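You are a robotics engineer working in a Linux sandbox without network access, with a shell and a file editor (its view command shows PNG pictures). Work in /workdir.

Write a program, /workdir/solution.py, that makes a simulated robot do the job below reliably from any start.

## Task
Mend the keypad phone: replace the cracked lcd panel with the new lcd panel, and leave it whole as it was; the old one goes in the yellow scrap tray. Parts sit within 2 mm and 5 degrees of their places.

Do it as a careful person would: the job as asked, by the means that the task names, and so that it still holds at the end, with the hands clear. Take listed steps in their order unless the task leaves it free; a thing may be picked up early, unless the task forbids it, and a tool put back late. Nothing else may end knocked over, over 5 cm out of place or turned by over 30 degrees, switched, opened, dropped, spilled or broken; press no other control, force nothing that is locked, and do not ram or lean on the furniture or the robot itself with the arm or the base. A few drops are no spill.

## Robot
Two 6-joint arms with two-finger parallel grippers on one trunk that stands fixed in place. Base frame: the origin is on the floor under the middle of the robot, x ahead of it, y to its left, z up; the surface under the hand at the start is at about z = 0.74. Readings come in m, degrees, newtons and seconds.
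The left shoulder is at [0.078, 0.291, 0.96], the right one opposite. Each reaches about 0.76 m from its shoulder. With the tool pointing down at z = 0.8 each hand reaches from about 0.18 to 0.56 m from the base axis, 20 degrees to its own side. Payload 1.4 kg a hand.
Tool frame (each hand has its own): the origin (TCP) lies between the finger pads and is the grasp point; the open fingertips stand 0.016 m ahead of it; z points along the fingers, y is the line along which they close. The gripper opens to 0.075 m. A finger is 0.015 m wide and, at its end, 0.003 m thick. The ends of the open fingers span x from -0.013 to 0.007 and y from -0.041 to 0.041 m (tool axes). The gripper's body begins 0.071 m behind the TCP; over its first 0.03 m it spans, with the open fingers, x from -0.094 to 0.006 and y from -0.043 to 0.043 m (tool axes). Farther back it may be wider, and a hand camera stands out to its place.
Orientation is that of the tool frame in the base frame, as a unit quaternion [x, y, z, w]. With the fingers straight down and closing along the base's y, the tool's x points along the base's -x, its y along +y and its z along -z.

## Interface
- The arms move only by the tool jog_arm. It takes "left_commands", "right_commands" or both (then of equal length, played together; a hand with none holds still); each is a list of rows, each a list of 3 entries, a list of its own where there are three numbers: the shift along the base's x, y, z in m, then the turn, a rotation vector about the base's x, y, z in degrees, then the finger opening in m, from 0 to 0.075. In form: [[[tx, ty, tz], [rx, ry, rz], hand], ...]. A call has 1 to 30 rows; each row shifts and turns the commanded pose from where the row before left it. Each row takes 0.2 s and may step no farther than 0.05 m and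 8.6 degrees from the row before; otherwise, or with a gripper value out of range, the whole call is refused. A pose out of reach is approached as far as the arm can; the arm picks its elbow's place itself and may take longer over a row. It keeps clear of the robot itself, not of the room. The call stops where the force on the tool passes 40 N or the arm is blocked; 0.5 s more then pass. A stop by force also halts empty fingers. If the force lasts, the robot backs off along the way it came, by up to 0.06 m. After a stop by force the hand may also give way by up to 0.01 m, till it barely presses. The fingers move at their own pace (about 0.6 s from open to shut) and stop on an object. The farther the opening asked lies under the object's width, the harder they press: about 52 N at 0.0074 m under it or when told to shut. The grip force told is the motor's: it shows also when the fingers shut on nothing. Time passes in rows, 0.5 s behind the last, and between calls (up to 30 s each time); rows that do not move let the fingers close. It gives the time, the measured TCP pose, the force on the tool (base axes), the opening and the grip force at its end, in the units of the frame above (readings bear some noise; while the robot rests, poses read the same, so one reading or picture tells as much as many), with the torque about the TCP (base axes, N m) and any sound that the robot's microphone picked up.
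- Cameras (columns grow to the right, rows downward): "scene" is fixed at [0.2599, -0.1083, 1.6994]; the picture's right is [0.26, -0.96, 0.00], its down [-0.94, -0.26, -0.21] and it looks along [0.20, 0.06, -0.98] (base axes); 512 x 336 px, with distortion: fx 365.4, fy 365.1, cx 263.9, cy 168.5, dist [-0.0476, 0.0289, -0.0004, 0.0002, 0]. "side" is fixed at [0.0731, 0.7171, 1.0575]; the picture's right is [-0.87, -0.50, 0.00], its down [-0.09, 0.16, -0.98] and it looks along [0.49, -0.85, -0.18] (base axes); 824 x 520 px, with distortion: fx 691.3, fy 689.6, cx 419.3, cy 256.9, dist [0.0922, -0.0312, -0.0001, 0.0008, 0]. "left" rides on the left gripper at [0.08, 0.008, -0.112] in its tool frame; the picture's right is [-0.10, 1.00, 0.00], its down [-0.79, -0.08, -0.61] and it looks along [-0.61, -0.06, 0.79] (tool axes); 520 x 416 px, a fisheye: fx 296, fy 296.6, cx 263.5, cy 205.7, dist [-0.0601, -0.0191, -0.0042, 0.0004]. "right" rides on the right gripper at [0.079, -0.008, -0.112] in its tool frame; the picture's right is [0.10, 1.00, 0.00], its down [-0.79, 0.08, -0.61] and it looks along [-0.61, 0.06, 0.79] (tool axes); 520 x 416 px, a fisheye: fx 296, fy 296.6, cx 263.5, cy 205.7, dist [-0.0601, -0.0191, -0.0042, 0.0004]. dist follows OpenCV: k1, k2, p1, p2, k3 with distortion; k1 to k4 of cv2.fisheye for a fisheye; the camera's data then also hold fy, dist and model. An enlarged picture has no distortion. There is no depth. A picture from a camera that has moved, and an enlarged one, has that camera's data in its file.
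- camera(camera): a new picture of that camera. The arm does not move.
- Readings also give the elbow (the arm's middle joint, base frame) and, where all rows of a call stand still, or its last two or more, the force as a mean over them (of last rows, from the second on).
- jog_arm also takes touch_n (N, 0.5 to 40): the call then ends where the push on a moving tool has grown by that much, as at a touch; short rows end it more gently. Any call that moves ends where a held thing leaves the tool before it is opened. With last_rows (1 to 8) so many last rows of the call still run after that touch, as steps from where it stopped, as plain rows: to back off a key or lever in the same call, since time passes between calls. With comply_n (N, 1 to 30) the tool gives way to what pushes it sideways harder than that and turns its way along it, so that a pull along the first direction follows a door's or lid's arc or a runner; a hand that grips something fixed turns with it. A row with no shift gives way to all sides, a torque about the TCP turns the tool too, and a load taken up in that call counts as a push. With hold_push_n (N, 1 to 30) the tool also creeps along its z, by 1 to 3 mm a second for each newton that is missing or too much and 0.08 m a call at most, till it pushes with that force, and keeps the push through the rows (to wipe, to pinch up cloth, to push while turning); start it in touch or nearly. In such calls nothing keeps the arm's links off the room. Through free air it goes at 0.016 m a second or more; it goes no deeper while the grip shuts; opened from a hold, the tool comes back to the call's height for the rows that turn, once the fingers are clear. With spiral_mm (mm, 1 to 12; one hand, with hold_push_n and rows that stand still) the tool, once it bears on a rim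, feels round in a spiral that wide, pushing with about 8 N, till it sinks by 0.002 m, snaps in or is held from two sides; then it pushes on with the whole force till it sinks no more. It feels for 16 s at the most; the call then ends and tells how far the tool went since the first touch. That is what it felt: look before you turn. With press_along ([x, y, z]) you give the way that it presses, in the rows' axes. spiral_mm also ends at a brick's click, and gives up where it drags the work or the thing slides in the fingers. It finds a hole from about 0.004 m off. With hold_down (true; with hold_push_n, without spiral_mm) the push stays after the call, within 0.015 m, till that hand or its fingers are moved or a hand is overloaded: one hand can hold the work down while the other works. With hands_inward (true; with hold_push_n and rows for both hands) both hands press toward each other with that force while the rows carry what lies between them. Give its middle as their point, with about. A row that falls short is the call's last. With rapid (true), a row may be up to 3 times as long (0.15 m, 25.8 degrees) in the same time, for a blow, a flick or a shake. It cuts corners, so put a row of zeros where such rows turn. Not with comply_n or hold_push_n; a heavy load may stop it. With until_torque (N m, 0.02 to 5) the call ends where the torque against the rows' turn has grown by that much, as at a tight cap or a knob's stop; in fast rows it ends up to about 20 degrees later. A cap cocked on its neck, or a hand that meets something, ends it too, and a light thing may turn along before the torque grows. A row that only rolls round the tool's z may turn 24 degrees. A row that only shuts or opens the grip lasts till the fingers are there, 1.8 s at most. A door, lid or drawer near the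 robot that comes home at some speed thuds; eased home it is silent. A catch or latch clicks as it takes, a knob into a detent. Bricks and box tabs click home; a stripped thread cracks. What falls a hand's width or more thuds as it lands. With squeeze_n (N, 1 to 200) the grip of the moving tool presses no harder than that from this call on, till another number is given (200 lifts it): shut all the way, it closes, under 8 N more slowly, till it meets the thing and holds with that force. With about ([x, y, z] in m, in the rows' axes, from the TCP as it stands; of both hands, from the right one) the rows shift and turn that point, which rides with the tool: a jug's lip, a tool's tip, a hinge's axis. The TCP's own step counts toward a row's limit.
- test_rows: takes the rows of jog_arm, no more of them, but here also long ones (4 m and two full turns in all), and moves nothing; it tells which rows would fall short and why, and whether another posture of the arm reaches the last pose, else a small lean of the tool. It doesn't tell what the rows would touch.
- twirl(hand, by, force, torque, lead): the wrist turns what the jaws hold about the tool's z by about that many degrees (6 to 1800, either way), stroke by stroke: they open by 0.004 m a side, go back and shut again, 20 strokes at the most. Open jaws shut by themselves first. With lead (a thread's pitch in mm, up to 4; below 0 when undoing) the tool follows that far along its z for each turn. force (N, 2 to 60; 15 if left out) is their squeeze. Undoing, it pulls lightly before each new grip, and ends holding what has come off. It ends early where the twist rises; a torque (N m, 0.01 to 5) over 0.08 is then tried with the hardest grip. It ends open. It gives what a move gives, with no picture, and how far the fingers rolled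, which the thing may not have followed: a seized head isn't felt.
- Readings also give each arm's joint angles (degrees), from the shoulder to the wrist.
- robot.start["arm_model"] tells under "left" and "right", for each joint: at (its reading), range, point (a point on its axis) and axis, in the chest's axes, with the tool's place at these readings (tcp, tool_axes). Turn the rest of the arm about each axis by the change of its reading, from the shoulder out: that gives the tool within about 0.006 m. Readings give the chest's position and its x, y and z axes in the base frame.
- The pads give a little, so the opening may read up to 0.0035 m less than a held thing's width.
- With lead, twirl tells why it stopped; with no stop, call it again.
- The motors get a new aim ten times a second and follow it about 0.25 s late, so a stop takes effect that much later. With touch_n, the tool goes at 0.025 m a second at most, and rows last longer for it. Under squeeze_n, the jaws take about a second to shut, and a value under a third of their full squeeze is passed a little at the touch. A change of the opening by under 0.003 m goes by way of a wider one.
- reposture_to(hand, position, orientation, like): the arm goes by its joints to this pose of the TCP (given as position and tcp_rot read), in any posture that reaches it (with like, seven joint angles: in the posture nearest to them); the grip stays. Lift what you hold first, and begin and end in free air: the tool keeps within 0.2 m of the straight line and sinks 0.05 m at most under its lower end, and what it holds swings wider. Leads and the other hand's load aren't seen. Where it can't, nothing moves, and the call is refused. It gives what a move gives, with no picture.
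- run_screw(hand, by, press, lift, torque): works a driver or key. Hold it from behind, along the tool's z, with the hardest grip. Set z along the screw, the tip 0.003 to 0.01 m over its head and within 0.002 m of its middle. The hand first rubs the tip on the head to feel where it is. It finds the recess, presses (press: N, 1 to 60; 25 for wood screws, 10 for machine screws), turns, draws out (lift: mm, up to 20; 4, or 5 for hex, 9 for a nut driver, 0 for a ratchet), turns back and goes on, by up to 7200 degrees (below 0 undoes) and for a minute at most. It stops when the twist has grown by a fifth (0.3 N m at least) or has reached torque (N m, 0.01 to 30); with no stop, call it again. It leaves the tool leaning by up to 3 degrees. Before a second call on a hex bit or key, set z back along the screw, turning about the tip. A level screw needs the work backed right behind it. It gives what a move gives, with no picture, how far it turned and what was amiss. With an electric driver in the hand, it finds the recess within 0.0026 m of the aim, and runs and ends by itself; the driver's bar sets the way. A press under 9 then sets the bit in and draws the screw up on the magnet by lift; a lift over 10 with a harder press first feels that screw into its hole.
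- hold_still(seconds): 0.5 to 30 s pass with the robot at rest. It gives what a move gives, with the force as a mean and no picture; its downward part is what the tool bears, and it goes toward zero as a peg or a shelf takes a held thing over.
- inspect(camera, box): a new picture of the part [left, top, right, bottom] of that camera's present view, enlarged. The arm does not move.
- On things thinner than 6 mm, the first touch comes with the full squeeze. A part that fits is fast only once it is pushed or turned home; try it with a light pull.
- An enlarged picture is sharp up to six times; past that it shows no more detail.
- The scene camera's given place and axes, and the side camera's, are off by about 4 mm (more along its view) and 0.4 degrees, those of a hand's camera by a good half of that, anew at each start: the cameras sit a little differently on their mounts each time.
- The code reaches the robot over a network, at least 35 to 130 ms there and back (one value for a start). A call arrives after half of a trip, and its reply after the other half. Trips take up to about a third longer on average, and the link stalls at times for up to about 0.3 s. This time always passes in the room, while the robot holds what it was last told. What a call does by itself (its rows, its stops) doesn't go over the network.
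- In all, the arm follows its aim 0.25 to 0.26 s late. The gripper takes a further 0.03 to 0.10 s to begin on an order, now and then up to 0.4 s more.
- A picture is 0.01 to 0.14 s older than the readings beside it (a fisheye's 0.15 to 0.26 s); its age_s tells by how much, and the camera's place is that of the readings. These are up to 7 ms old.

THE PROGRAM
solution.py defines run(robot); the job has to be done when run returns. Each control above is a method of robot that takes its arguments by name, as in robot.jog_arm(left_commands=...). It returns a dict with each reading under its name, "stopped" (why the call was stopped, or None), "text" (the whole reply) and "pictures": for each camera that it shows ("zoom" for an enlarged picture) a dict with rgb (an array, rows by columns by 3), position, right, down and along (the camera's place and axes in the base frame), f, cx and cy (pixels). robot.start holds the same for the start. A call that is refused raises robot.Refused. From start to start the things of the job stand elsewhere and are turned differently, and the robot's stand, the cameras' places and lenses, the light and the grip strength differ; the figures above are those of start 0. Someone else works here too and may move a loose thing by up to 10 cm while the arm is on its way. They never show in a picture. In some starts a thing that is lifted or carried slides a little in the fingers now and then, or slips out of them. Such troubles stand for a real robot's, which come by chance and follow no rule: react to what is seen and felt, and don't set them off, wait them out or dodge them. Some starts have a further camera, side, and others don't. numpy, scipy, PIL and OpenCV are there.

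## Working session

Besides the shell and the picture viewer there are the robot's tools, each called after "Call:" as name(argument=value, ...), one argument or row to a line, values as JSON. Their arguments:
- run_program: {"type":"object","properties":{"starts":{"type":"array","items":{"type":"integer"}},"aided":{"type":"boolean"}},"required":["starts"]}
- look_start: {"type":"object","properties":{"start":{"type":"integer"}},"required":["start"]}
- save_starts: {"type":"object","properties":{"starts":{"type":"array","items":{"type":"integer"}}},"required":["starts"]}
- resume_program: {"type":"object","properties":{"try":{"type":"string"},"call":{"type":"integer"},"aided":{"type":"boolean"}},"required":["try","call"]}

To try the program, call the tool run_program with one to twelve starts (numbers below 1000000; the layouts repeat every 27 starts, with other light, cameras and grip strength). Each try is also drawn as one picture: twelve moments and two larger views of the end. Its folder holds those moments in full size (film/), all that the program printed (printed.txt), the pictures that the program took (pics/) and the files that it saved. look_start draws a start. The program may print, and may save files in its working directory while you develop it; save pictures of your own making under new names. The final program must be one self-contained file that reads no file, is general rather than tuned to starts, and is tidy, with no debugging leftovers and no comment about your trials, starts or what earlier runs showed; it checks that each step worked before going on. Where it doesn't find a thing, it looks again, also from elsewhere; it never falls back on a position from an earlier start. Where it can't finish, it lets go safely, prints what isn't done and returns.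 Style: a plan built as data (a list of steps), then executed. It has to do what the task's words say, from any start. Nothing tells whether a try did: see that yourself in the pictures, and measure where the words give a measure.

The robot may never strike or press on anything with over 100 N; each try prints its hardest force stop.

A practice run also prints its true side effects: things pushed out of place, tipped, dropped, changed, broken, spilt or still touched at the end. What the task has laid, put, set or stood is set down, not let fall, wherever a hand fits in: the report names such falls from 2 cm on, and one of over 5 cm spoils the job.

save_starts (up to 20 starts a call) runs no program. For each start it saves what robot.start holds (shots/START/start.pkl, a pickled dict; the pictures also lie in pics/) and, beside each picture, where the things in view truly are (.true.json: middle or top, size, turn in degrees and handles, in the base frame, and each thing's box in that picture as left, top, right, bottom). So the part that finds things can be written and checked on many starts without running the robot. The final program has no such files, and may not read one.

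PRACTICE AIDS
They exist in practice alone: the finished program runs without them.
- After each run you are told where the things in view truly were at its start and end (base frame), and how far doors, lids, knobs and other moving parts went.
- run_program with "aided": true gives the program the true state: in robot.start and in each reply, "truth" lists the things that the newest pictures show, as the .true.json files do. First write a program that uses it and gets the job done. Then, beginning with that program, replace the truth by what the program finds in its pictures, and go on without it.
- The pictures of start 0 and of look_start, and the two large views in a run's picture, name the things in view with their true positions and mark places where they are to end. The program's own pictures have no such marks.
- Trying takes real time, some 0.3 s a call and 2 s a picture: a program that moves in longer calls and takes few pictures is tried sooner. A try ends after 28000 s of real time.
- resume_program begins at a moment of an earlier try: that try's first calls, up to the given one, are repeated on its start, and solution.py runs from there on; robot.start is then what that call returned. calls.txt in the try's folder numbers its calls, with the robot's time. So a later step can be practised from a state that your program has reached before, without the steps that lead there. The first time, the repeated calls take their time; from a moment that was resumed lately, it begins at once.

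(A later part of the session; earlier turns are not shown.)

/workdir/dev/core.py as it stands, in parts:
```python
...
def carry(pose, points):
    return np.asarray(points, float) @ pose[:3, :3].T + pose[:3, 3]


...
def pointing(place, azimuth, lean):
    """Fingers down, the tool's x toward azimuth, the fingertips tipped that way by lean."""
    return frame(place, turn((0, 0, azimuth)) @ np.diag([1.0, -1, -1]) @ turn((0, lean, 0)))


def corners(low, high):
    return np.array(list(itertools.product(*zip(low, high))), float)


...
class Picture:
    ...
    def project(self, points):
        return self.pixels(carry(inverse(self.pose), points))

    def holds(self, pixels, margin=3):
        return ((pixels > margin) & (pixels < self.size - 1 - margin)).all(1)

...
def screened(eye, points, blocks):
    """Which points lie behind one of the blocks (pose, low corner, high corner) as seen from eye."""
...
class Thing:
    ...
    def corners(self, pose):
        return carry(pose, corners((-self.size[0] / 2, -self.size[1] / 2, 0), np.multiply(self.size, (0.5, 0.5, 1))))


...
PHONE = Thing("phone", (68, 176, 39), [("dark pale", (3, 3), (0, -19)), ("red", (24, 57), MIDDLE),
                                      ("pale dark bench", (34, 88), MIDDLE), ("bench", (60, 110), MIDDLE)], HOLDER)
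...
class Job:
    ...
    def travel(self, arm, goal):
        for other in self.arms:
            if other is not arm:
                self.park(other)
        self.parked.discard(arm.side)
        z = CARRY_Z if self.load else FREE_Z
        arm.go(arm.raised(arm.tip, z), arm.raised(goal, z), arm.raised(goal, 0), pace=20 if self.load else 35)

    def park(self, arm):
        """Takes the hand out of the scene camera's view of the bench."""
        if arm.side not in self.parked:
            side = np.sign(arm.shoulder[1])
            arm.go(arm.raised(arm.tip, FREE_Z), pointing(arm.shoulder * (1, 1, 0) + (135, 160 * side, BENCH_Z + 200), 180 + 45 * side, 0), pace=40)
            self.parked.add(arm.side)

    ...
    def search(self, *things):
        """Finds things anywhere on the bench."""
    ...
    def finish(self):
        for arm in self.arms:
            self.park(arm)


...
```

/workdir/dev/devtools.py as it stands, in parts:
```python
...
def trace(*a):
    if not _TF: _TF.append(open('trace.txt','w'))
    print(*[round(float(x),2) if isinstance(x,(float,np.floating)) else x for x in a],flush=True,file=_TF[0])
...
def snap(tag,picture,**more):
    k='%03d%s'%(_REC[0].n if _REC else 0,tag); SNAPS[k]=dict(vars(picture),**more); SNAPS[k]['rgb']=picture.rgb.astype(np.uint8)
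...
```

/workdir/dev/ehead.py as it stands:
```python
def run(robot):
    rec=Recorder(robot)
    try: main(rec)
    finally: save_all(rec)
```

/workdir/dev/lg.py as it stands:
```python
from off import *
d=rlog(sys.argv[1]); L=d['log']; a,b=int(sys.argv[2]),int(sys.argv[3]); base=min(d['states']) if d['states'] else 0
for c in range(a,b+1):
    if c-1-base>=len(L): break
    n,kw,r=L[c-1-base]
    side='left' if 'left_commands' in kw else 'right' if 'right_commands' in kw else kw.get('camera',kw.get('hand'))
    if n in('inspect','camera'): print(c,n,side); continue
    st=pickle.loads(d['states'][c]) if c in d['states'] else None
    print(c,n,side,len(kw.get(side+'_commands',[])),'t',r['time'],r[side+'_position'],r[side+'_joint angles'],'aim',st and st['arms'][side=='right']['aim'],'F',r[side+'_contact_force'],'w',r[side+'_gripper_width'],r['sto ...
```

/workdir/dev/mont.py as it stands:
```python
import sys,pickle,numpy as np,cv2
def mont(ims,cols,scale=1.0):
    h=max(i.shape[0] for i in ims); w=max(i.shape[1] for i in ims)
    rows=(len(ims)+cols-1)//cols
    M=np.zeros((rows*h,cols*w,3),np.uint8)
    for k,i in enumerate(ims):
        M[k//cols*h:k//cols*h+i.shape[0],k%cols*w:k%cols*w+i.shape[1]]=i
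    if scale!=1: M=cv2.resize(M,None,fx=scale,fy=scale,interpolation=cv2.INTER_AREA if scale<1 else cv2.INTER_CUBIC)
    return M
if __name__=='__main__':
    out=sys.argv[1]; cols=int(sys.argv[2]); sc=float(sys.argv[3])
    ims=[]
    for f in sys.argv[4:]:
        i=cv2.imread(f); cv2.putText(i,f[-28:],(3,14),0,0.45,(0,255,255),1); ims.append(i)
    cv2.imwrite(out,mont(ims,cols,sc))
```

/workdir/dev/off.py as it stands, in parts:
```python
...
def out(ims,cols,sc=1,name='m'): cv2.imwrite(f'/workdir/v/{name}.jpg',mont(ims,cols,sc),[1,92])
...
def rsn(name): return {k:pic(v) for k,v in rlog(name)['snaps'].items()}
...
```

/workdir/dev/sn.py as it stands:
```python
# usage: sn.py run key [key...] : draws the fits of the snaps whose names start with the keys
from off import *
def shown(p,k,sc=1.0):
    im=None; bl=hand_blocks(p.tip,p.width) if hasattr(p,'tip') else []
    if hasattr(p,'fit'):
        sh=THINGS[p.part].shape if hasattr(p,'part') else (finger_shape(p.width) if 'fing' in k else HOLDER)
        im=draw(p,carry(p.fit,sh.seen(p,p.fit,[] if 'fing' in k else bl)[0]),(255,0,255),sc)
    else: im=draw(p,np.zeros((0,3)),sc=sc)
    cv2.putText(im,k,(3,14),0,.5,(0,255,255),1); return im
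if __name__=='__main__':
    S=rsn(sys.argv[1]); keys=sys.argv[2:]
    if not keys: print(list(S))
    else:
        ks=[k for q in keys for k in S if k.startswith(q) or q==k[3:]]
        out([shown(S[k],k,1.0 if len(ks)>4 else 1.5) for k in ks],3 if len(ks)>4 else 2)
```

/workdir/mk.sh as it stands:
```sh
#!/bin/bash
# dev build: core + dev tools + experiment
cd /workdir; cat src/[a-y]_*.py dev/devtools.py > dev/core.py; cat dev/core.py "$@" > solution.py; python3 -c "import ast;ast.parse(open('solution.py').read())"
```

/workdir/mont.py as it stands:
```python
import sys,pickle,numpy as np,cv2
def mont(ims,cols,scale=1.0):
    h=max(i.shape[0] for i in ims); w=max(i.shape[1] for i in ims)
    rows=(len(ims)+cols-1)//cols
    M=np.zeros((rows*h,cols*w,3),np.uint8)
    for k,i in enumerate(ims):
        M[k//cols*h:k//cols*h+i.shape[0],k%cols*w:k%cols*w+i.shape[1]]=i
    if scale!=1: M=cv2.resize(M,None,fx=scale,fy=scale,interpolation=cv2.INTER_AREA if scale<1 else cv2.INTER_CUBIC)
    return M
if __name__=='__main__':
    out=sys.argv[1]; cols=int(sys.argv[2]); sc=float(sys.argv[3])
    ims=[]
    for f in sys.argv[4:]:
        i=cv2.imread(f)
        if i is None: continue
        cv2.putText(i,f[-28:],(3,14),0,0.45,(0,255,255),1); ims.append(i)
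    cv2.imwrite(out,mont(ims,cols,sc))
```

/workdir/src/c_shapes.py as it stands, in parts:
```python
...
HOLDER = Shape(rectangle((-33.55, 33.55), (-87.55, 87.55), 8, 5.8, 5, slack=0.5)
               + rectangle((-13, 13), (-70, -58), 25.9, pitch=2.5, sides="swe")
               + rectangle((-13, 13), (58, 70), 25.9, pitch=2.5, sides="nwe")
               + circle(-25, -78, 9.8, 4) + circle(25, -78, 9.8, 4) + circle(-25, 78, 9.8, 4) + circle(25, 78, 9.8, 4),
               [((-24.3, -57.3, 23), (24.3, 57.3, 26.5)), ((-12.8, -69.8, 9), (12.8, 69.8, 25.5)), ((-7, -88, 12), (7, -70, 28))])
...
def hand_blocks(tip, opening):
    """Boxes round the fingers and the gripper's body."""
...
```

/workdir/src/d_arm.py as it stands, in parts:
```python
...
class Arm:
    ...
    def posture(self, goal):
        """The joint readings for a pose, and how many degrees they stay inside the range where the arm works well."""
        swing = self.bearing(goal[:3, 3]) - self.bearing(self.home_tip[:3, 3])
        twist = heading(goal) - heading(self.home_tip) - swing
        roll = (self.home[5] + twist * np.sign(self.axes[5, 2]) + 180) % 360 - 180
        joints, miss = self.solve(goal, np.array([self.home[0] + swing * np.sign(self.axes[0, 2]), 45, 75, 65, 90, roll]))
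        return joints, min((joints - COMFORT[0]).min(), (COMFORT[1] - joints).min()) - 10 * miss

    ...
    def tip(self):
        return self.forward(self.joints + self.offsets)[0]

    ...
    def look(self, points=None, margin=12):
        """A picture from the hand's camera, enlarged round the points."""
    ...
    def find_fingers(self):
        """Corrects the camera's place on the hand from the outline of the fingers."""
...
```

```bash
cd /workdir; grep -a -v "   land\|lined" runs/030_start8/trace.txt | sed -n '1,40p' | cut -c1-200; echo ...;  grep -a -v "   land\|lined" runs/030_start8/trace.txt | sed -n '/snap the rear/,$p' | cut -c1-200 | head -40
```

```text
===== find the phone, the scrap tray and the new panel n 0
fingers left 0.95 [ 3.06  0.45 -4.72 -0.13 -0.06  0.11] [0.06 0.04 0.12 0.06 0.08 0.08]
fingers right 0.97 [ 0.39  1.60 -4.80 -0.11 -0.06  0.08] [0.06 0.04 0.13 0.06 0.08 0.08]
search phone 0.95 [530.00  50.00 740.00] 0.0
  holder 0.77 [529.71  49.30 739.91] -0.35
search scrap tray 0.95 [ 600.00 -122.00  740.00] 30.0
search new panel 0.9 [ 422.00 -114.00  740.00] 15.0
  sync right 0.93 156 [-0.93 10.79  1.86  0.34 -0.24 -0.52]
  wide 0.46 85 0.87 72
TROUBLE find the phone, the scrap tray and the new panel the left hand's camera does not make out the holder n 13
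fingers left 0.97 [-0.00  0.01 -0.01 -0.02 -0.04  0.03] [0.06 0.04 0.12 0.06 0.08 0.08]
fingers right 0.97 [ 0.02  0.00 -0.04 -0.02 -0.03  0.02] [0.06 0.04 0.13 0.06 0.08 0.08]
  sync right 0.92 164 [-0.36  0.19 -0.43  0.09 -0.15  0.08]
  sync left 0.87 74 [-0.60  1.18  5.23 -1.10 -2.95 -0.04]
===== take off the cover n 23
direct 1.5 left (270, 0)
PICK cover left (270, 0) n 23
  sync left 0.86 110 [-8.95  6.22 -4.97 -0.27  0.45 -0.15]
  see cover 0.84 98 moved [ 0.95  0.13  0.23 -0.02  1.16 -0.19] at [530.66  49.43 774.15] tilt 1.16 seat [ 0.95  0.13  0.23 -0.02  1.16 -0.19]
  sync left 0.83 86 [-9.72  5.56 -5.33 -0.21 -0.55  0.28]
  see cover 0.93 99 moved [-0.64  0.19 -1.11 -0.71 -0.77  0.08] at [530.03  49.62 773.03] tilt 0.82 seat [ 0.32  0.32 -0.88 -0.73  0.38 -0.12]
  sync left 0.91 96 [ 3.37 -2.05  5.38  0.14 -0.78 -0.03]
  see cover 0.93 99 moved [ 0.06 -0.30  0.70  0.61  0.09  0.03] at [530.09  49.31 773.74] tilt 0.49 seat [ 0.38  0.01 -0.18 -0.12  0.47 -0.09]
  [call 49] stopped in row 2 (left hand): the force on the tool passed its limit at 40 N (the readings are from after the stop); the commanded pose is now the measured one None
TROUBLE take off the cover the left arm was stopped: stopped in row 2 (left hand): the force on the tool passed its limit at 40 N (the readings are from after the stop); the commanded pose is now the 
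direct -2.0 left (270, 10)
relay -2.0 [350.00   0.00 740.00] -90.0 left (270, 10) left (270, 0)
PICK cover left (270, 10) n 52
  sync left 0.98 168 [-0.70  0.84 -4.74  0.79  0.71  0.09]
  see cover 0.89 103 moved [-0.44 -0.17  0.18  0.32 -0.55  0.08] at [529.65  49.14 773.91] tilt 0.21 seat [-0.06 -0.16 -0.00  0.19 -0.08 -0.01]
  wide 0.51 69 0.95 121
  sync left 0.95 121 [10.49 -3.56  1.66 -0.19 -0.03 -0.04]
  see cover 0.9 104 moved [ 0.13 -0.00  0.05 -0.14 -0.07 -0.05] at [529.78  49.14 773.97] tilt 0.15 seat [ 0.07 -0.16  0.05  0.06 -0.14 -0.06]
  sync left 0.96 129 [ 3.82 -1.75  0.31  0.06  0.01 -0.05]
  see cover 0.84 97 moved [ 0.08  0.07  0.10  0.32  0.51 -0.04] at [529.86  49.20 774.07] tilt 0.53 seat [ 0.16 -0.09  0.15  0.37  0.37 -0.11]
  sync left 0.97 147 [ 0.00  0.31  0.09 -0.00  0.00  0.08]
  see cover 0.84 98 moved [-0.07 -0.02 -0.14 -0.16 -0.54  0.06] at [529.80  49.19 773.93] tilt 0.27 seat [ 0.09 -0.11  0.01  0.21 -0.17 -0.04]
  sync left 0.96 154 [ 1.66 -1.02 -0.05  0.01  0.02 -0.02]
  see cover 0.85 99 moved [-0.00  0.02 -0.02 -0.01 -0.01  0.01] at [529.79  49.21 773.91] tilt 0.27 seat [ 0.08 -0.09 -0.01  0.20 -0.18 -0.03]
  grip 47.9 n 85 [-1.37  1.67 -0.32 -0.68 -1.18  0.62]
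...
===== snap the rear housing on n 334
direct 1.45 left (270, 5)
PICK rear housing left (270, 5) n 334
  see rear housing 0.92 173 moved [ 4.32 -3.24  1.35 -0.22  0.27  0.03] at [354.00 107.23 736.85] tilt 0.73 seat 
  see rear housing 0.62 116 moved [ 2.97  0.03 -0.74 -0.38 -1.55 -0.19] at [356.96 107.25 736.11] tilt 1.47 seat 
TROUBLE snap the rear housing on the rear housing is not where it was n 340
search rear housing 0.95 [372.00  98.00 740.00] -97.5
direct 1.45 left (270, 5)
PICK rear housing left (270, 5) n 345
  see rear housing 0.98 185 moved [-13.60   9.55  -2.73  -0.24   0.19   0.39] at [358.40 107.55 737.27] tilt 0.31 seat 
  see rear housing 0.61 114 moved [-1.19 -0.91 -0.95 -0.87 -1.33 -0.39] at [357.21 106.64 736.32] tilt 1.59 seat 
TROUBLE snap the rear housing on the rear housing is not where it was n 351
search rear housing 0.95 [372.00  98.00 740.00] -97.5
direct 1.45 left (270, 5)
PICK rear housing left (270, 5) n 356
  see rear housing 0.96 180 moved [-13.20   9.17  -3.14  -0.48   0.15   0.41] at [358.80 107.17 736.86] tilt 0.5 seat 
  see rear housing 0.78 147 moved [-3.43 -0.10  2.59  0.33  0.28 -0.14] at [355.37 107.08 739.45] tilt 0.45 seat 
  see rear housing 0.82 155 moved [-0.06  0.76  0.12  0.11  0.10  0.11] at [355.32 107.84 739.58] tilt 0.53 seat 
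  grip 47.3 n 366 [-0.66  0.22 -1.12 -0.24 -0.64  0.18]
  load rear housing 0.92 160 w 47.3 moved [-0.09  0.13 -1.05  0.06  0.19 -0.01] held [ 0.12  0.64  1.47 -5.46  0.13 -0.16]
FIT rear housing n 368
  [call 369] stopped in row 14 (left hand): the held thing left the tool; the commanded pose is now the measured one None
TROUBLE snap the rear housing on the left arm was stopped: stopped in row 14 (left hand): the held thing left the tool; the commanded pose is now the measured one n 370
search rear housing 0.89 [446.00  48.00 740.00] -37.5
direct 1.45 left (270, 5)
PICK rear housing left (270, 5) n 376
  see rear housing 0.7 124 moved [-4.70  6.43 -0.62 -5.27 -9.92 -4.06] at [441.30  54.43 739.38] tilt 11.23 seat 
  see rear housing 0.7 132 moved [-5.12 -2.20  2.86  4.73  3.64  0.03] at [436.18  52.23 742.24] tilt 6.14 seat 
  see rear housing 0.83 156 moved [ 1.04 -1.17  1.11  0.48  1.26  0.06] at [437.22  51.06 743.35] tilt 4.84 seat 
  see rear housing 0.81 153 moved [ 1.04 -0.50  0.21 -0.07  0.01  0.04] at [438.26  50.57 743.56] tilt 4.84 seat 
  grip 47.8 n 397 [ 3.78 -2.23  1.98 -0.56  0.07 -0.23]
  load rear housing 0.96 156 w 47.8 moved [ 0.26 -0.16  2.60 -7.66 -3.92 -0.97] held [-0.71 -0.85 -2.00 -1.37  8.35  0.97]
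FIT rear housing n 399
  [call 400] stopped in row 12 (left hand): the force on the tool passed its limit at 57 N (the readings are from after the stop); the commanded pose is now the measured one None
TROUBLE snap the rear housing on the left arm was stopped: stopped in row 12 (left hand): the force on the tool passed its limit at 57 N (the readings are from after the stop); the commanded pose is n
TROUBLE snap the rear housing on the left arm was stopped: row 1 (row 1: joint 4 at its end (1 is at the shoulder); short by 0.026 m and 7.0 degrees) n 401
GAVE UP
```

```bash
cd /workdir; cat > dev/slides.py <<'E'
import re,sys,glob
import numpy as np
for run in sys.argv[1:]:
  for f in sorted(glob.glob(f'/workdir/runs/{run}_*/trace.txt')):
    o=[]; first=False; n=0
    for l in open(f,errors='ignore'):
        if l.startswith('PICK'): first=True; n+=1
        m=re.match(r'  load (.*?) ([\d.]+) \d+ w ([\d.]+) moved \[(.*?)\]',l)
        if m:
            v=np.array(m[4].split(),float)
            if np.abs(v[:3]).max()>1.2 or np.abs(v[3:]).max()>2.5: o.append(f"{m[1].split()[-1]}{'(1st)' if first else ''} {m[2]} {np.round(v,1).tolist()}")
            first=False
        if 'left the tool' in l and '[call' in l: o.append('DROP')
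    print(f.split('/')[-2],'picks',n,'; '.join(o))
E
python3 dev/slides.py 028 029 030 | cut -c1-900; cd dev; python3 sn.py 030_start8 | cut -c1-700
```

```text
028_start1 picks 4 back 0.82 [0.6, -0.3, -4.2, -0.6, -2.0, -0.1]
028_start3 picks 12 panel 0.79 [-0.2, 0.0, -1.3, -0.2, 1.6, 0.0]
028_start5 picks 8 board 0.77 [-0.1, -0.6, 1.3, -0.8, -0.5, -0.3]
028_start6 picks 9 
029_start0 picks 2 
029_start1 picks 2 
029_start10 picks 2 
029_start2 picks 2 
029_start4 picks 2 cover 0.86 [-0.0, -0.1, -2.4, 1.4, 0.0, -0.3]
029_start7 picks 0 
030_start0 picks 9 panel(1st) 0.94 [9.4, 6.2, 1.9, 1.0, -1.6, 0.1]
030_start1 picks 9 
030_start2 picks 10 board(1st) 0.7 [-0.8, 0.0, -1.2, 0.1, 0.2, -0.2]; board 0.77 [0.1, -0.0, 1.3, -0.3, 0.2, 0.2]
030_start3 picks 10 panel 0.98 [-0.0, -0.0, 0.4, -3.0, 0.1, -0.2]; board(1st) 0.79 [-1.7, 0.1, -1.2, 0.1, -0.1, -0.2]
030_start4 picks 10 
030_start6 picks 14 DROP; panel(1st) 0.86 [-0.1, -0.2, -2.3, 0.1, 0.3, -0.1]; board(1st) 0.8 [-1.4, 0.1, 1.3, 0.0, 0.2, 1.3]; DROP
030_start7 picks 6 
030_start8 picks 14 board(1st) 0.87 [-0.8, 0.1, -3.0, -1.9, -14.8, -0.6]; board 0.74 [0.1, 1.0, -3.6, 23.8, 1.1, 1.2]; DROP; housing(1st) 0.96 [0.3, -0.2, 2.6, -7.7, -3.9, -1.0]
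['002fingers_left', '004fingers_right', '010phone', '013phone', '017fingers_left', '018fingers_right', '020phone', '023phone', '025phone', '025see', '034phone', '034see', '045phone', '045see', '054phone', '054see', '062phone', '062see', '073phone', '073see', '081phone', '081see', '084phone', '084see', '087load', '089load', '095see', '097phone', '097see', '103phone', '103see', '106phone', '106see', '109load', '111load', '118see', '120phone', '120see', '126phone', '126see', '129phone', '129see', '132load', '134load', '140see', '142phone', '143see', '146phone', '147see', '152phone', '153see', '156phone', '157see', '161load', '163load', '172see', '176see', '180load', '182see', '184load', '195see
```

```bash
cd /workdir/dev; python3 sn.py 030_start8 013phone 023phone 025phone 034phone 045phone 062phone; python3 lg.py 030_start8 24 50 | grep jog | cut -c1-200 | sed 's/jog_arm left//; s/w 0.07.*//'
```

```text
24  18 t 51.0 [0.5201, 0.0519, 0.8173] [23.7, 71.5, 0.0, 29.1, 83.8, 89.3, 113.1] aim [ 23.52  69.58  31.92  81.67  89.77 113.34] F [-2.3, 0.5, -1.1] 
26  5 t 53.0 [0.5239, 0.0497, 0.7953] [23.7, 78.6, 0.0, 19.9, 86.9, 89.3, 113.6] aim [ 23.68  77.29  20.61  85.81  89.70 113.55] F [2.8, -0.8, -1.4] 
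27  2 t 54.2 [0.5274, 0.0495, 0.7874] [23.8, 78.2, 0.0, 22.4, 84.1, 89.9, 113.7] aim [ 23.74  78.30  20.54  85.30  89.86 113.58] F [-0.7, 0.2, -0.3] 
28  2 t 55.2 [0.5404, 0.0434, 0.8068] [23.8, 78.3, 0.0, 17.9, 84.6, 89.8, 113.5] aim [ 23.78  78.03  21.70  83.64  89.81 113.49] F [-3.5, 1.7, 1.5] 
29  2 t 56.4 [0.5236, 0.0508, 0.7755] [23.9, 80.1, 0.0, 21.2, 84.6, 90.1, 113.6] aim [ 23.89  78.75  19.30  84.82  90.08 113.50] F [2.7, -1.4, -2.2] 
30  2 t 57.4 [0.5299, 0.0479, 0.7855] [23.9, 79.7, 0.0, 19.6, 84.7, 90.0, 113.6] aim [ 23.86  78.59  21.29  84.09  89.90 113.51] F [-0.2, 0.7, 0.2] 
31  2 t 58.4 [0.5319, 0.0466, 0.7961] [23.9, 78.6, 0.0, 19.5, 85.1, 90.0, 113.6] aim [ 23.92  78.72  19.91  84.85  89.89 113.52] F [-3.1, 0.3, 0.2] 
32  2 t 59.5 [0.5258, 0.0491, 0.78] [24.0, 79.6, 0.0, 21.2, 84.4, 90.0, 113.6] aim [ 23.97  78.27  20.95  84.25  89.93 113.63] F [-2.2, 1.3, -1.9] 
33  2 t 60.5 [0.5307, 0.0482, 0.7894] [23.7, 78.6, 0.0, 21.2, 84.1, 89.7, 113.6] aim [ 23.88  77.85  21.36  83.91  89.65 113.58] F [-3.2, -0.3, -0.6] 
35  2 t 62.1 [0.5332, 0.0459, 0.7921] [23.7, 78.9, 0.0, 19.9, 84.2, 89.2, 113.7] aim [ 23.77  78.61  20.14  83.83  89.17 113.74] F [-2.7, 1.9, 0.3] 
36  2 t 63.3 [0.5331, 0.0446, 0.7905] [23.7, 79.4, 0.0, 19.3, 84.2, 88.9, 113.7] aim [ 23.74  79.24  19.02  83.96  88.76 113.71] F [1.9, -0.8, -0.6] 
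37  2 t 64.5 [0.5368, 0.0423, 0.788] [23.7, 80.0, 0.0, 18.7, 83.3, 88.6, 113.6] aim [ 23.67  79.10  19.41  83.48  88.51 113.57] F [0.4, 0.0, -1.7] 
38  2 t 65.6 [0.5329, 0.0441, 0.7888] [23.7, 79.6, 0.0, 19.4, 84.1, 88.7, 113.6] aim [ 23.72  79.48  18.63  84.30  88.67 113.51] F [-2.0, 0.7, -0.6] 
39  2 t 66.6 [0.5335, 0.0448, 0.7844] [23.5, 80.0, 0.0, 19.6, 83.5, 88.3, 113.2] aim [ 23.54  79.18  19.52  83.58  88.22 113.36] F [-1.0, 0.3, 0.2] 
40  2 t 67.6 [0.5348, 0.0426, 0.7939] [23.8, 80.0, 0.0, 17.4, 84.9, 88.7, 113.4] aim [ 23.64  79.47  18.52  84.34  88.47 113.42] F [0.9, -0.1, -0.1] 
41  2 t 68.6 [0.5368, 0.042, 0.7988] [23.8, 79.1, 0.0, 18.2, 84.5, 88.9, 113.6] aim [ 23.75  79.46  18.55  84.38  88.88 113.70] F [-1.6, 0.9, 0.5] 
42  2 t 69.8 [0.5428, 0.0405, 0.8073] [23.7, 78.9, 0.0, 16.6, 84.4, 88.9, 113.5] aim [ 23.71  79.76  18.42  84.52  88.81 113.66] F [-1.4, 1.4, 1.3] 
43  2 t 70.8 [0.5242, 0.0483, 0.7766] [23.7, 82.0, 0.0, 17.3, 86.5, 88.9, 113.5] aim [ 23.72  79.92  18.19  84.88  88.83 113.56] F [-1.1, 0.1, -0.4] 
44  2 t 71.8 [0.5306, 0.0452, 0.7904] [23.7, 80.0, 0.0, 18.2, 85.5, 88.9, 113.5] aim [ 23.72  80.77  16.69  85.96  88.80 113.42] F [1.3, -0.1, 0.2] 
46  2 t 73.2 [0.5288, 0.0461, 0.7845] [23.8, 79.7, 0.0, 20.1, 84.4, 88.9, 113.6] aim [ 23.74  80.40  18.60  85.06  88.92 113.64] F [0.9, -0.5, 0.2] 
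47  2 t 74.2 [0.5302, 0.0464, 0.781] [23.6, 79.7, 0.0, 20.9, 83.4, 88.7, 113.6] aim [ 23.61  79.91  19.75  84.18  88.61 113.61] F [0.9, 0.2, 0.4] 
48  2 t 75.3 [0.5381, 0.0429, 0.7967] [23.6, 79.4, 0.0, 18.0, 84.2, 88.7, 113.6] aim [ 23.60  80.08  19.80  84.34  88.59 113.61] F [-2.5, 0.9, 1.0] 
49  2 t 76.4 [0.5209, 0.0502, 0.7626] [23.7, 80.3, 0.0, 23.8, 82.4, 89.0, 113.6] aim [ 23.72  80.30  23.82  82.44  89.01 113.61] F [-3.0, 1.0, -0.2] 
```

View /workdir/v/m.jpg

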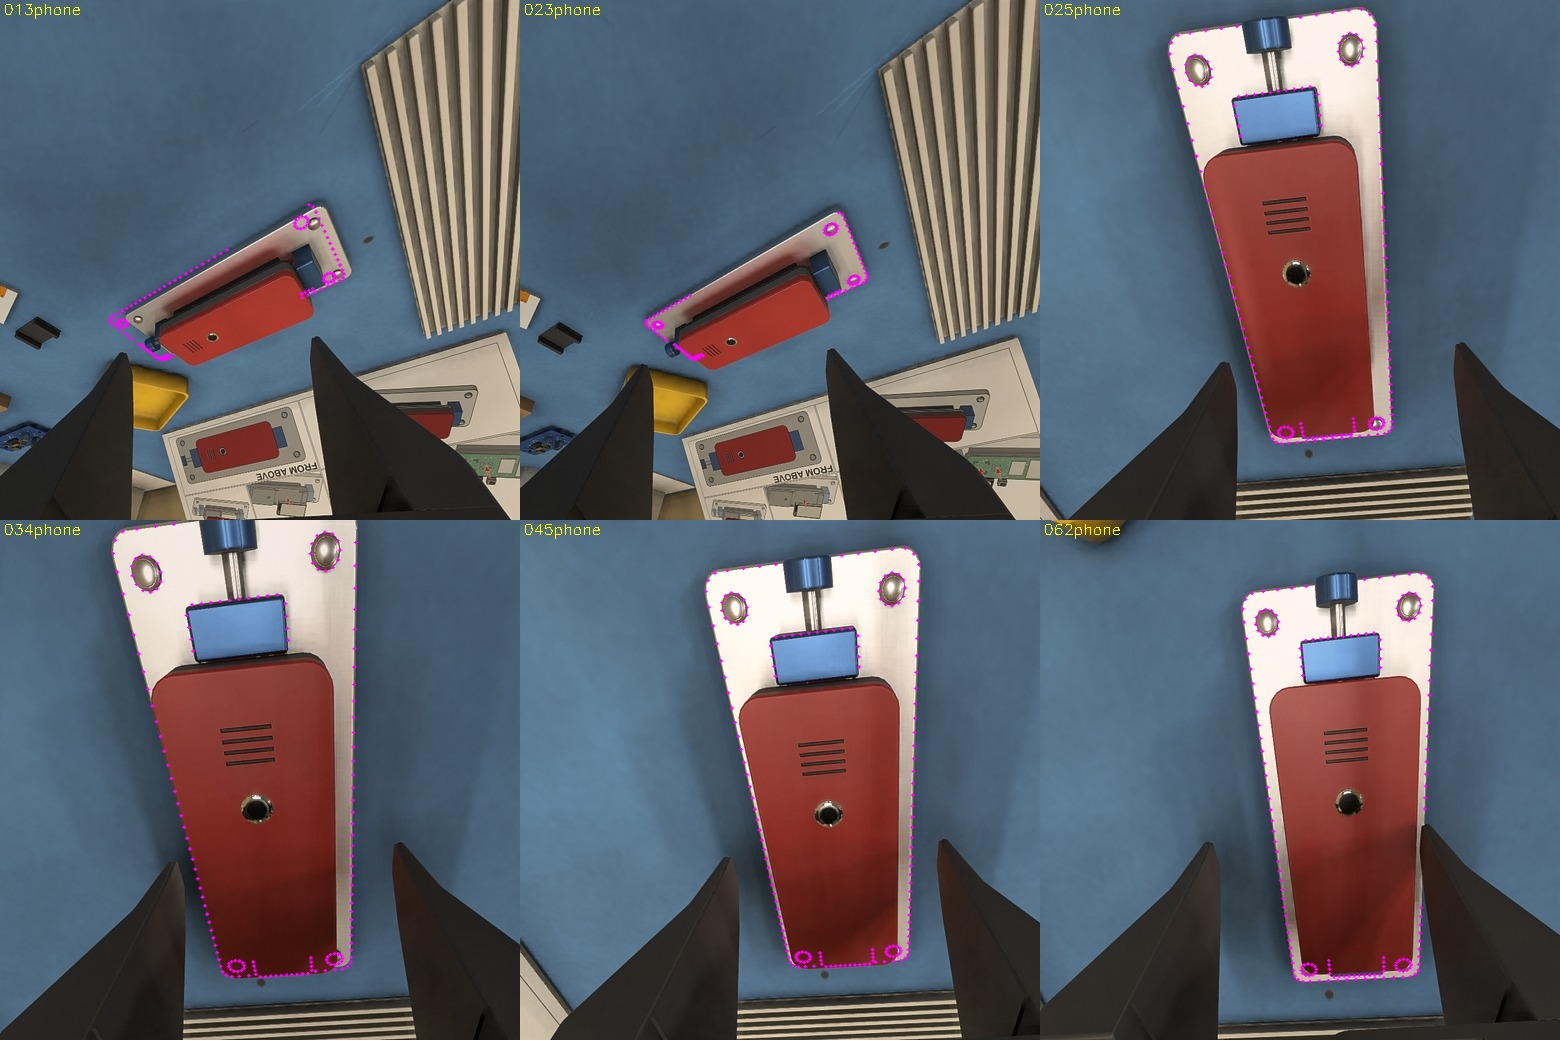

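```bash
cd /workdir; echo START1; grep -a -v "   land\|lined" runs/030_start1/trace.txt | sed -n '/put the cracked/,$p' | cut -c1-170 | sed -n '2,3p;12,26p'; echo START7;  grep -a -v "lined" runs/030_start7/trace.txt | sed -n '/put the cracked/,$p' | cut -c1-170 | sed -n '2,4p;10,28p'; cd dev; python3 sn.py 030_start1 | cut -c500-
```

```text
START1
direct -859.75 right (270, 5)
relay 1.3 [350.00   0.00 740.00] -90.0 left (270, 13) right (270, -15)
  load cracked panel 0.89 55 w 33.7 moved [ 0.15 -0.04 -0.42  0.26 -0.29  0.10] held [  0.08  -1.71   2.37 -13.76   0.07  -0.22]
PICK cracked panel right (270, -15) n 98
  see cracked panel 0.27 23 moved [19.80  3.20  3.84 -2.76 -0.78 -0.73] at [368.23   3.40 743.84] tilt 2.86 seat 
TROUBLE put the cracked panel in the scrap tray the cracked panel is not where it was n 101
search cracked panel 0.92 [348.00   8.00 740.00] -90.0
direct 1.3 right (270, -15)
PICK cracked panel right (270, -15) n 107
  see cracked panel 0.72 41 moved [28.18 32.07 -7.01 -1.49 -5.16 -1.22] at [376.18  40.07 732.99] tilt 5.37 seat 
  see cracked panel 0.57 48 moved [-14.05  -2.88   5.24   0.95   3.17   1.03] at [362.13  37.19 738.23] tilt 2.07 seat 
TROUBLE put the cracked panel in the scrap tray the cracked panel is not where it was n 121
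search cracked panel 0.91 [350.00   6.00 740.00] -82.5
direct 1.3 right (270, -15)
PICK cracked panel right (270, -15) n 127
  see cracked panel 0.53 41 moved [19.46 25.07  0.00  4.54 -1.17 -4.11] at [369.46  31.07 740.00] tilt 4.69 seat 
TROUBLE put the cracked panel in the scrap tray the cracked panel is not where it was n 129
START7
direct -738.54 right (270, 5)
relay 0.31 [ 396.00 -136.00  740.00] -30.0 left (270, 13) right (270, 0)
PICK cracked panel left (270, 13) n 96
  grip 33.9 n 106 [-0.01 -0.23  0.58 -0.34 -0.77  0.21]
  load cracked panel 0.84 54 w 33.9 moved [-0.00 -0.13 -0.70  0.20 -0.74 -0.28] held [  0.03   0.48   1.85 -12.85   1.50   0.22]
SET DOWN cracked panel [ 396.00 -136.00  740.00] n 108
  load cracked panel 0.88 56 w 33.9 moved [ 0.04  0.02 -0.25  0.27  0.26  0.02] held [  0.00   0.45   2.10 -12.96   1.14   0.16]
   land 5.56 5.56 sank 4.52 ahead [ 0.02  3.04  0.08 -0.20  0.08  0.02] lag 1.85 push 1.12 F [-4.90  5.60  5.40]
PICK cracked panel right (270, 0) n 114
  see cracked panel 1.0 84 moved [ 9.33 10.94  0.38  0.37  0.20  0.05] at [ 404.12 -121.22  740.38] tilt 0.42 seat 
  see cracked panel 0.94 79 moved [-1.26 -0.91 -3.23  0.13 -0.05  0.17] at [ 402.86 -122.13  737.15] tilt 0.53 seat 
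  see cracked panel 0.93 78 moved [ 0.47  0.27  0.04  0.11 -0.09 -0.08] at [ 403.34 -121.86  737.19] tilt 0.62 seat 
   land 5 5 sank 8.07 ahead [-0.08  2.16 -0.10  0.20  0.09 -0.02] lag 1.25 push 1.32 F [-2.50 -0.80  5.50]
  grip 33.9 n 125 [ 1.25 -0.57  2.25  0.18 -0.80 -0.32]
  load cracked panel 0.89 55 w 33.9 moved [-0.35 -0.59 -0.06 -0.11  0.21  0.07] held [ 0.01  0.56  0.07 -0.35  0.49  0.25]
  see scrap tray 0.64 29 moved [-9.78 -5.89 -0.01  0.00  0.02  2.30] at [ 570.22 -161.89  739.99] tilt 0.02 seat 
SET DOWN cracked panel [ 558.87 -168.69  746.40] n 129
  load cracked panel 0.76 47 w 33.9 moved [-0.08 -0.06  0.15 -0.26  1.91  0.13] held [-0.02  0.62 -0.08  1.56  0.23  0.17]
   land 10.44 10.44 sank 19.3 ahead [ 0.03  1.05  1.24 -0.47  0.08  0.01] lag 1.61 push 1.13 F [2.80 0.90 1.70]
   land 10.44 14.44 sank 19.59 ahead [ 0.02  1.45  1.25 -0.42  0.08  0.01] lag 1.61 push 1.13 F [-2.70 -0.80  1.70]
   land 10.44 18.44 sank 21.27 ahead [ 0.00  1.92  0.78 -0.10  0.09 -0.00] lag 1.61 push 1.13 F [-3.80 -0.90  1.90]
   land 10.44 22.44 sank 21.78 ahead [ 0.01  2.20  1.00 -0.12  0.11  0.00] lag 1.61 push 1.13 F [-6.30 -1.00  3.00]
```

```bash
cd /workdir;  grep -a -v "lined" runs/030_start7/trace.txt | sed -n '/put the cracked/,$p' | cut -c1-170 | sed -n '29,40p'; cd dev; python3 lg.py 030_start7 128 142 | grep jog | cut -c1-190 | sed 's/jog_arm right//'; python3 - <<'E'
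from off import *
from sn import shown
S=rsn('030_start1'); ks=[k for k in S if 'see' in k and int(k[:3])>98][:3]
T=rsn('030_start7'); kt=[k for k in T if int(k[:3])>126][:4]
out([shown(S[k],k) for k in ks]+[shown(T[k],k) for k in kt[1:]],3)
E
```

```text
  [call 143] stopped in row 5 (right hand): the force on the tool passed its limit at 40 N (the readings are from after the stop); the commanded pose is now the measured 
TROUBLE put the cracked panel in the scrap tray the right arm was stopped: stopped in row 5 (right hand): the force on the tool passed its limit at 40 N (the readings are
  [call 146] stopped in row 9 (right hand): the force on the tool passed its limit at 40 N (the readings are from after the stop); the commanded pose is now the measured 
TROUBLE put the cracked panel in the scrap tray the right arm was stopped: stopped in row 9 (right hand): the force on the tool passed its limit at 40 N (the readings are
  [call 149] stopped in row 7 (right hand): the force on the tool passed its limit at 40 N (the readings are from after the stop); the commanded pose is now the measured 
TROUBLE put the cracked panel in the scrap tray the right arm was stopped: stopped in row 7 (right hand): the force on the tool passed its limit at 40 N (the readings are
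  [call 152] stopped in row 7 (right hand): the force on the tool passed its limit at 40 N (the readings are from after the stop); the commanded pose is now the measured 
TROUBLE put the cracked panel in the scrap tray the right arm was stopped: stopped in row 7 (right hand): the force on the tool passed its limit at 40 N (the readings are
  [call 155] stopped in row 6 (right hand): the force on the tool passed its limit at 40 N (the readings are from after the stop); the commanded pose is now the measured 
TROUBLE put the cracked panel in the scrap tray the right arm was stopped: stopped in row 6 (right hand): the force on the tool passed its limit at 40 N (the readings are
GAVE UP
128  16 t 216.3 [0.5725, -0.1399, 0.8266] [16.4, 61.8, 0.0, 45.7, 54.6, 88.3, 5.0] aim [16.45 61.69 44.43 54.72 88.28  4.99] F [2.1, 1.2, -0.2] w 0.0339  []
130  8 t 219.2 [0.5935, -0.1361, 0.817] [16.2, 72.0, 0.0, 27.9, 61.4, 88.3, 4.9] aim [16.12 74.74 25.16 64.28 88.30  5.00] F [-8.9, -2.0, 0.2] w 0.0339  []
132  2 t 220.8 [0.5577, -0.1464, 0.7699] [16.2, 73.7, 0.0, 34.6, 62.3, 88.3, 4.9] aim [16.14 71.83 28.45 61.28 88.31  4.92] F [-12.4, -3.4, -3.3] w 0.0339  []
133  2 t 221.8 [0.575, -0.1405, 0.7874] [16.3, 72.5, 0.0, 33.2, 60.4, 88.3, 5.0] aim [16.17 73.08 33.16 61.31 88.41  5.02] F [-8.6, -2.6, 0.1] w 0.0339  []
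134  2 t 222.8 [0.5706, -0.1428, 0.7686] [16.3, 74.3, 0.0, 33.8, 59.6, 88.7, 5.2] aim [16.20 72.49 32.93 59.65 88.64  5.11] F [7.9, 2.3, -1.0] w 0.0339  []
135  2 t 223.8 [0.5822, -0.1388, 0.7929] [16.3, 72.2, 0.0, 32.7, 59.4, 88.6, 5.2] aim [16.21 72.89 32.20 60.05 88.63  5.11] F [-5.4, -2.2, 1.5] w 0.0339  []
136  2 t 224.9 [0.577, -0.1409, 0.7781] [16.3, 73.1, 0.0, 34.2, 58.6, 88.6, 5.2] aim [16.20 72.12 33.23 59.45 88.62  5.13] F [-0.7, -0.9, -0.7] w 0.0339  []
137  2 t 225.9 [0.5782, -0.141, 0.7883] [16.2, 71.7, 0.0, 34.7, 58.8, 88.7, 5.2] aim [16.19 71.97 33.44 59.50 88.62  5.14] F [-2.8, -0.8, 0.1] w 0.0339  []
138  9 t 228.3 [0.5729, -0.1426, 0.7684] [16.2, 74.5, 0.0, 33.4, 59.2, 88.6, 5.2] aim [16.16 75.39 33.80 59.37 88.71  5.14] F [2.8, 0.9, 1.7] w 0.0339  []
139  4 t 229.8 [0.5731, -0.1425, 0.768] [16.2, 74.5, 0.0, 33.4, 59.2, 88.6, 5.2] aim [16.16 75.82 33.80 59.37 88.71  5.14] F [-2.7, -0.8, 1.7] w 0.0339  []
140  4 t 231.2 [0.5724, -0.1424, 0.7663] [16.2, 74.5, 0.0, 33.9, 58.9, 88.6, 5.2] aim [16.16 76.26 33.80 59.37 88.71  5.14] F [-3.8, -0.9, 1.9] w 0.0339  []
141  4 t 232.6 [0.5728, -0.1424, 0.7659] [16.2, 74.7, 0.0, 33.7, 58.9, 88.6, 5.2] aim [16.16 76.69 33.80 59.37 88.71  5.14] F [-6.3, -1.0, 3.0] w 0.0339  []
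142  2 t 233.8 [0.5738, -0.1423, 0.7659] [16.2, 75.0, 0.0, 33.0, 59.1, 88.6, 5.2] aim [16.16 76.69 33.80 59.37 88.71  5.14] F [-8.7, -2.8, 4.0] w 0.0439  []
```

View /workdir/v/m.jpg

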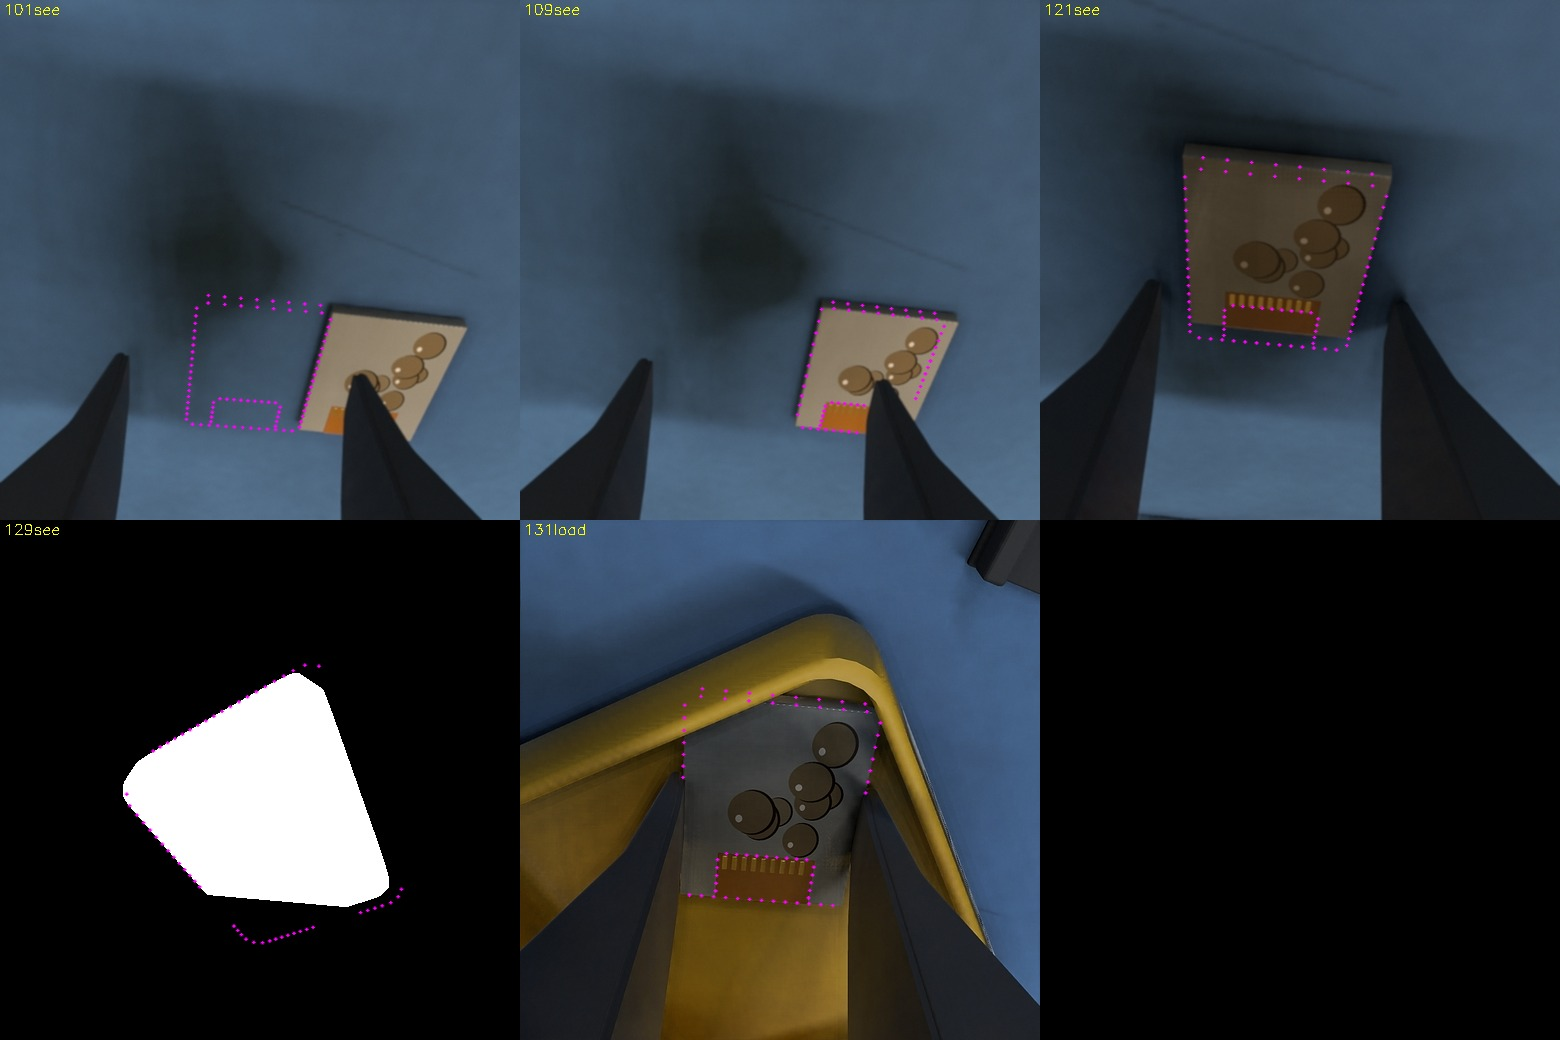

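```bash
cd /workdir; cat > dev/e11.py <<'E'
def main(robot):
    job=robot.job=Job(robot)
    for arm in job.arms: job.park(arm); arm.find_fingers()
    job.search(PHONE); F=job.poses[PHONE]; rng=np.random.default_rng(1)
    for arm in job.arms[::-1]:
        n=0
        while n<14:
            place=np.r_[rng.uniform(280,580),rng.uniform(-170,250)+(100 if arm.side=='left' else 0),rng.uniform(835,880)]
            az=np.degrees(np.arctan2(*(place-F[:3,3])[1::-1]))+rng.uniform(-40,40); tip=pointing(place,az,rng.uniform(-30,10))
            if arm.posture(tip)[1]<0: continue
            cam=tip@arm.mount; arm.lens.pose=cam; u=arm.lens.project(PHONE.corners(F))
            if not arm.lens.holds(u,5).all() or screened(cam[:3,3],carry(F,HOLDER.outline.points),hand_blocks(tip,75)).mean()>0.15: continue
            if cam[2,3]<900 or np.linalg.norm((cam-F)[:2,3])>260: continue
            job.travel(arm,tip); n+=1
            p=arm.look(PHONE.corners(F),35)
            snap('cal'+arm.side,p,tip=arm.tip,width=arm.width,joints=arm.joints,aim=arm.aim,mount=arm.mount)
    job.finish()
E
./mk.sh dev/ehead.py dev/e11.py
```

```text
(no output)
```

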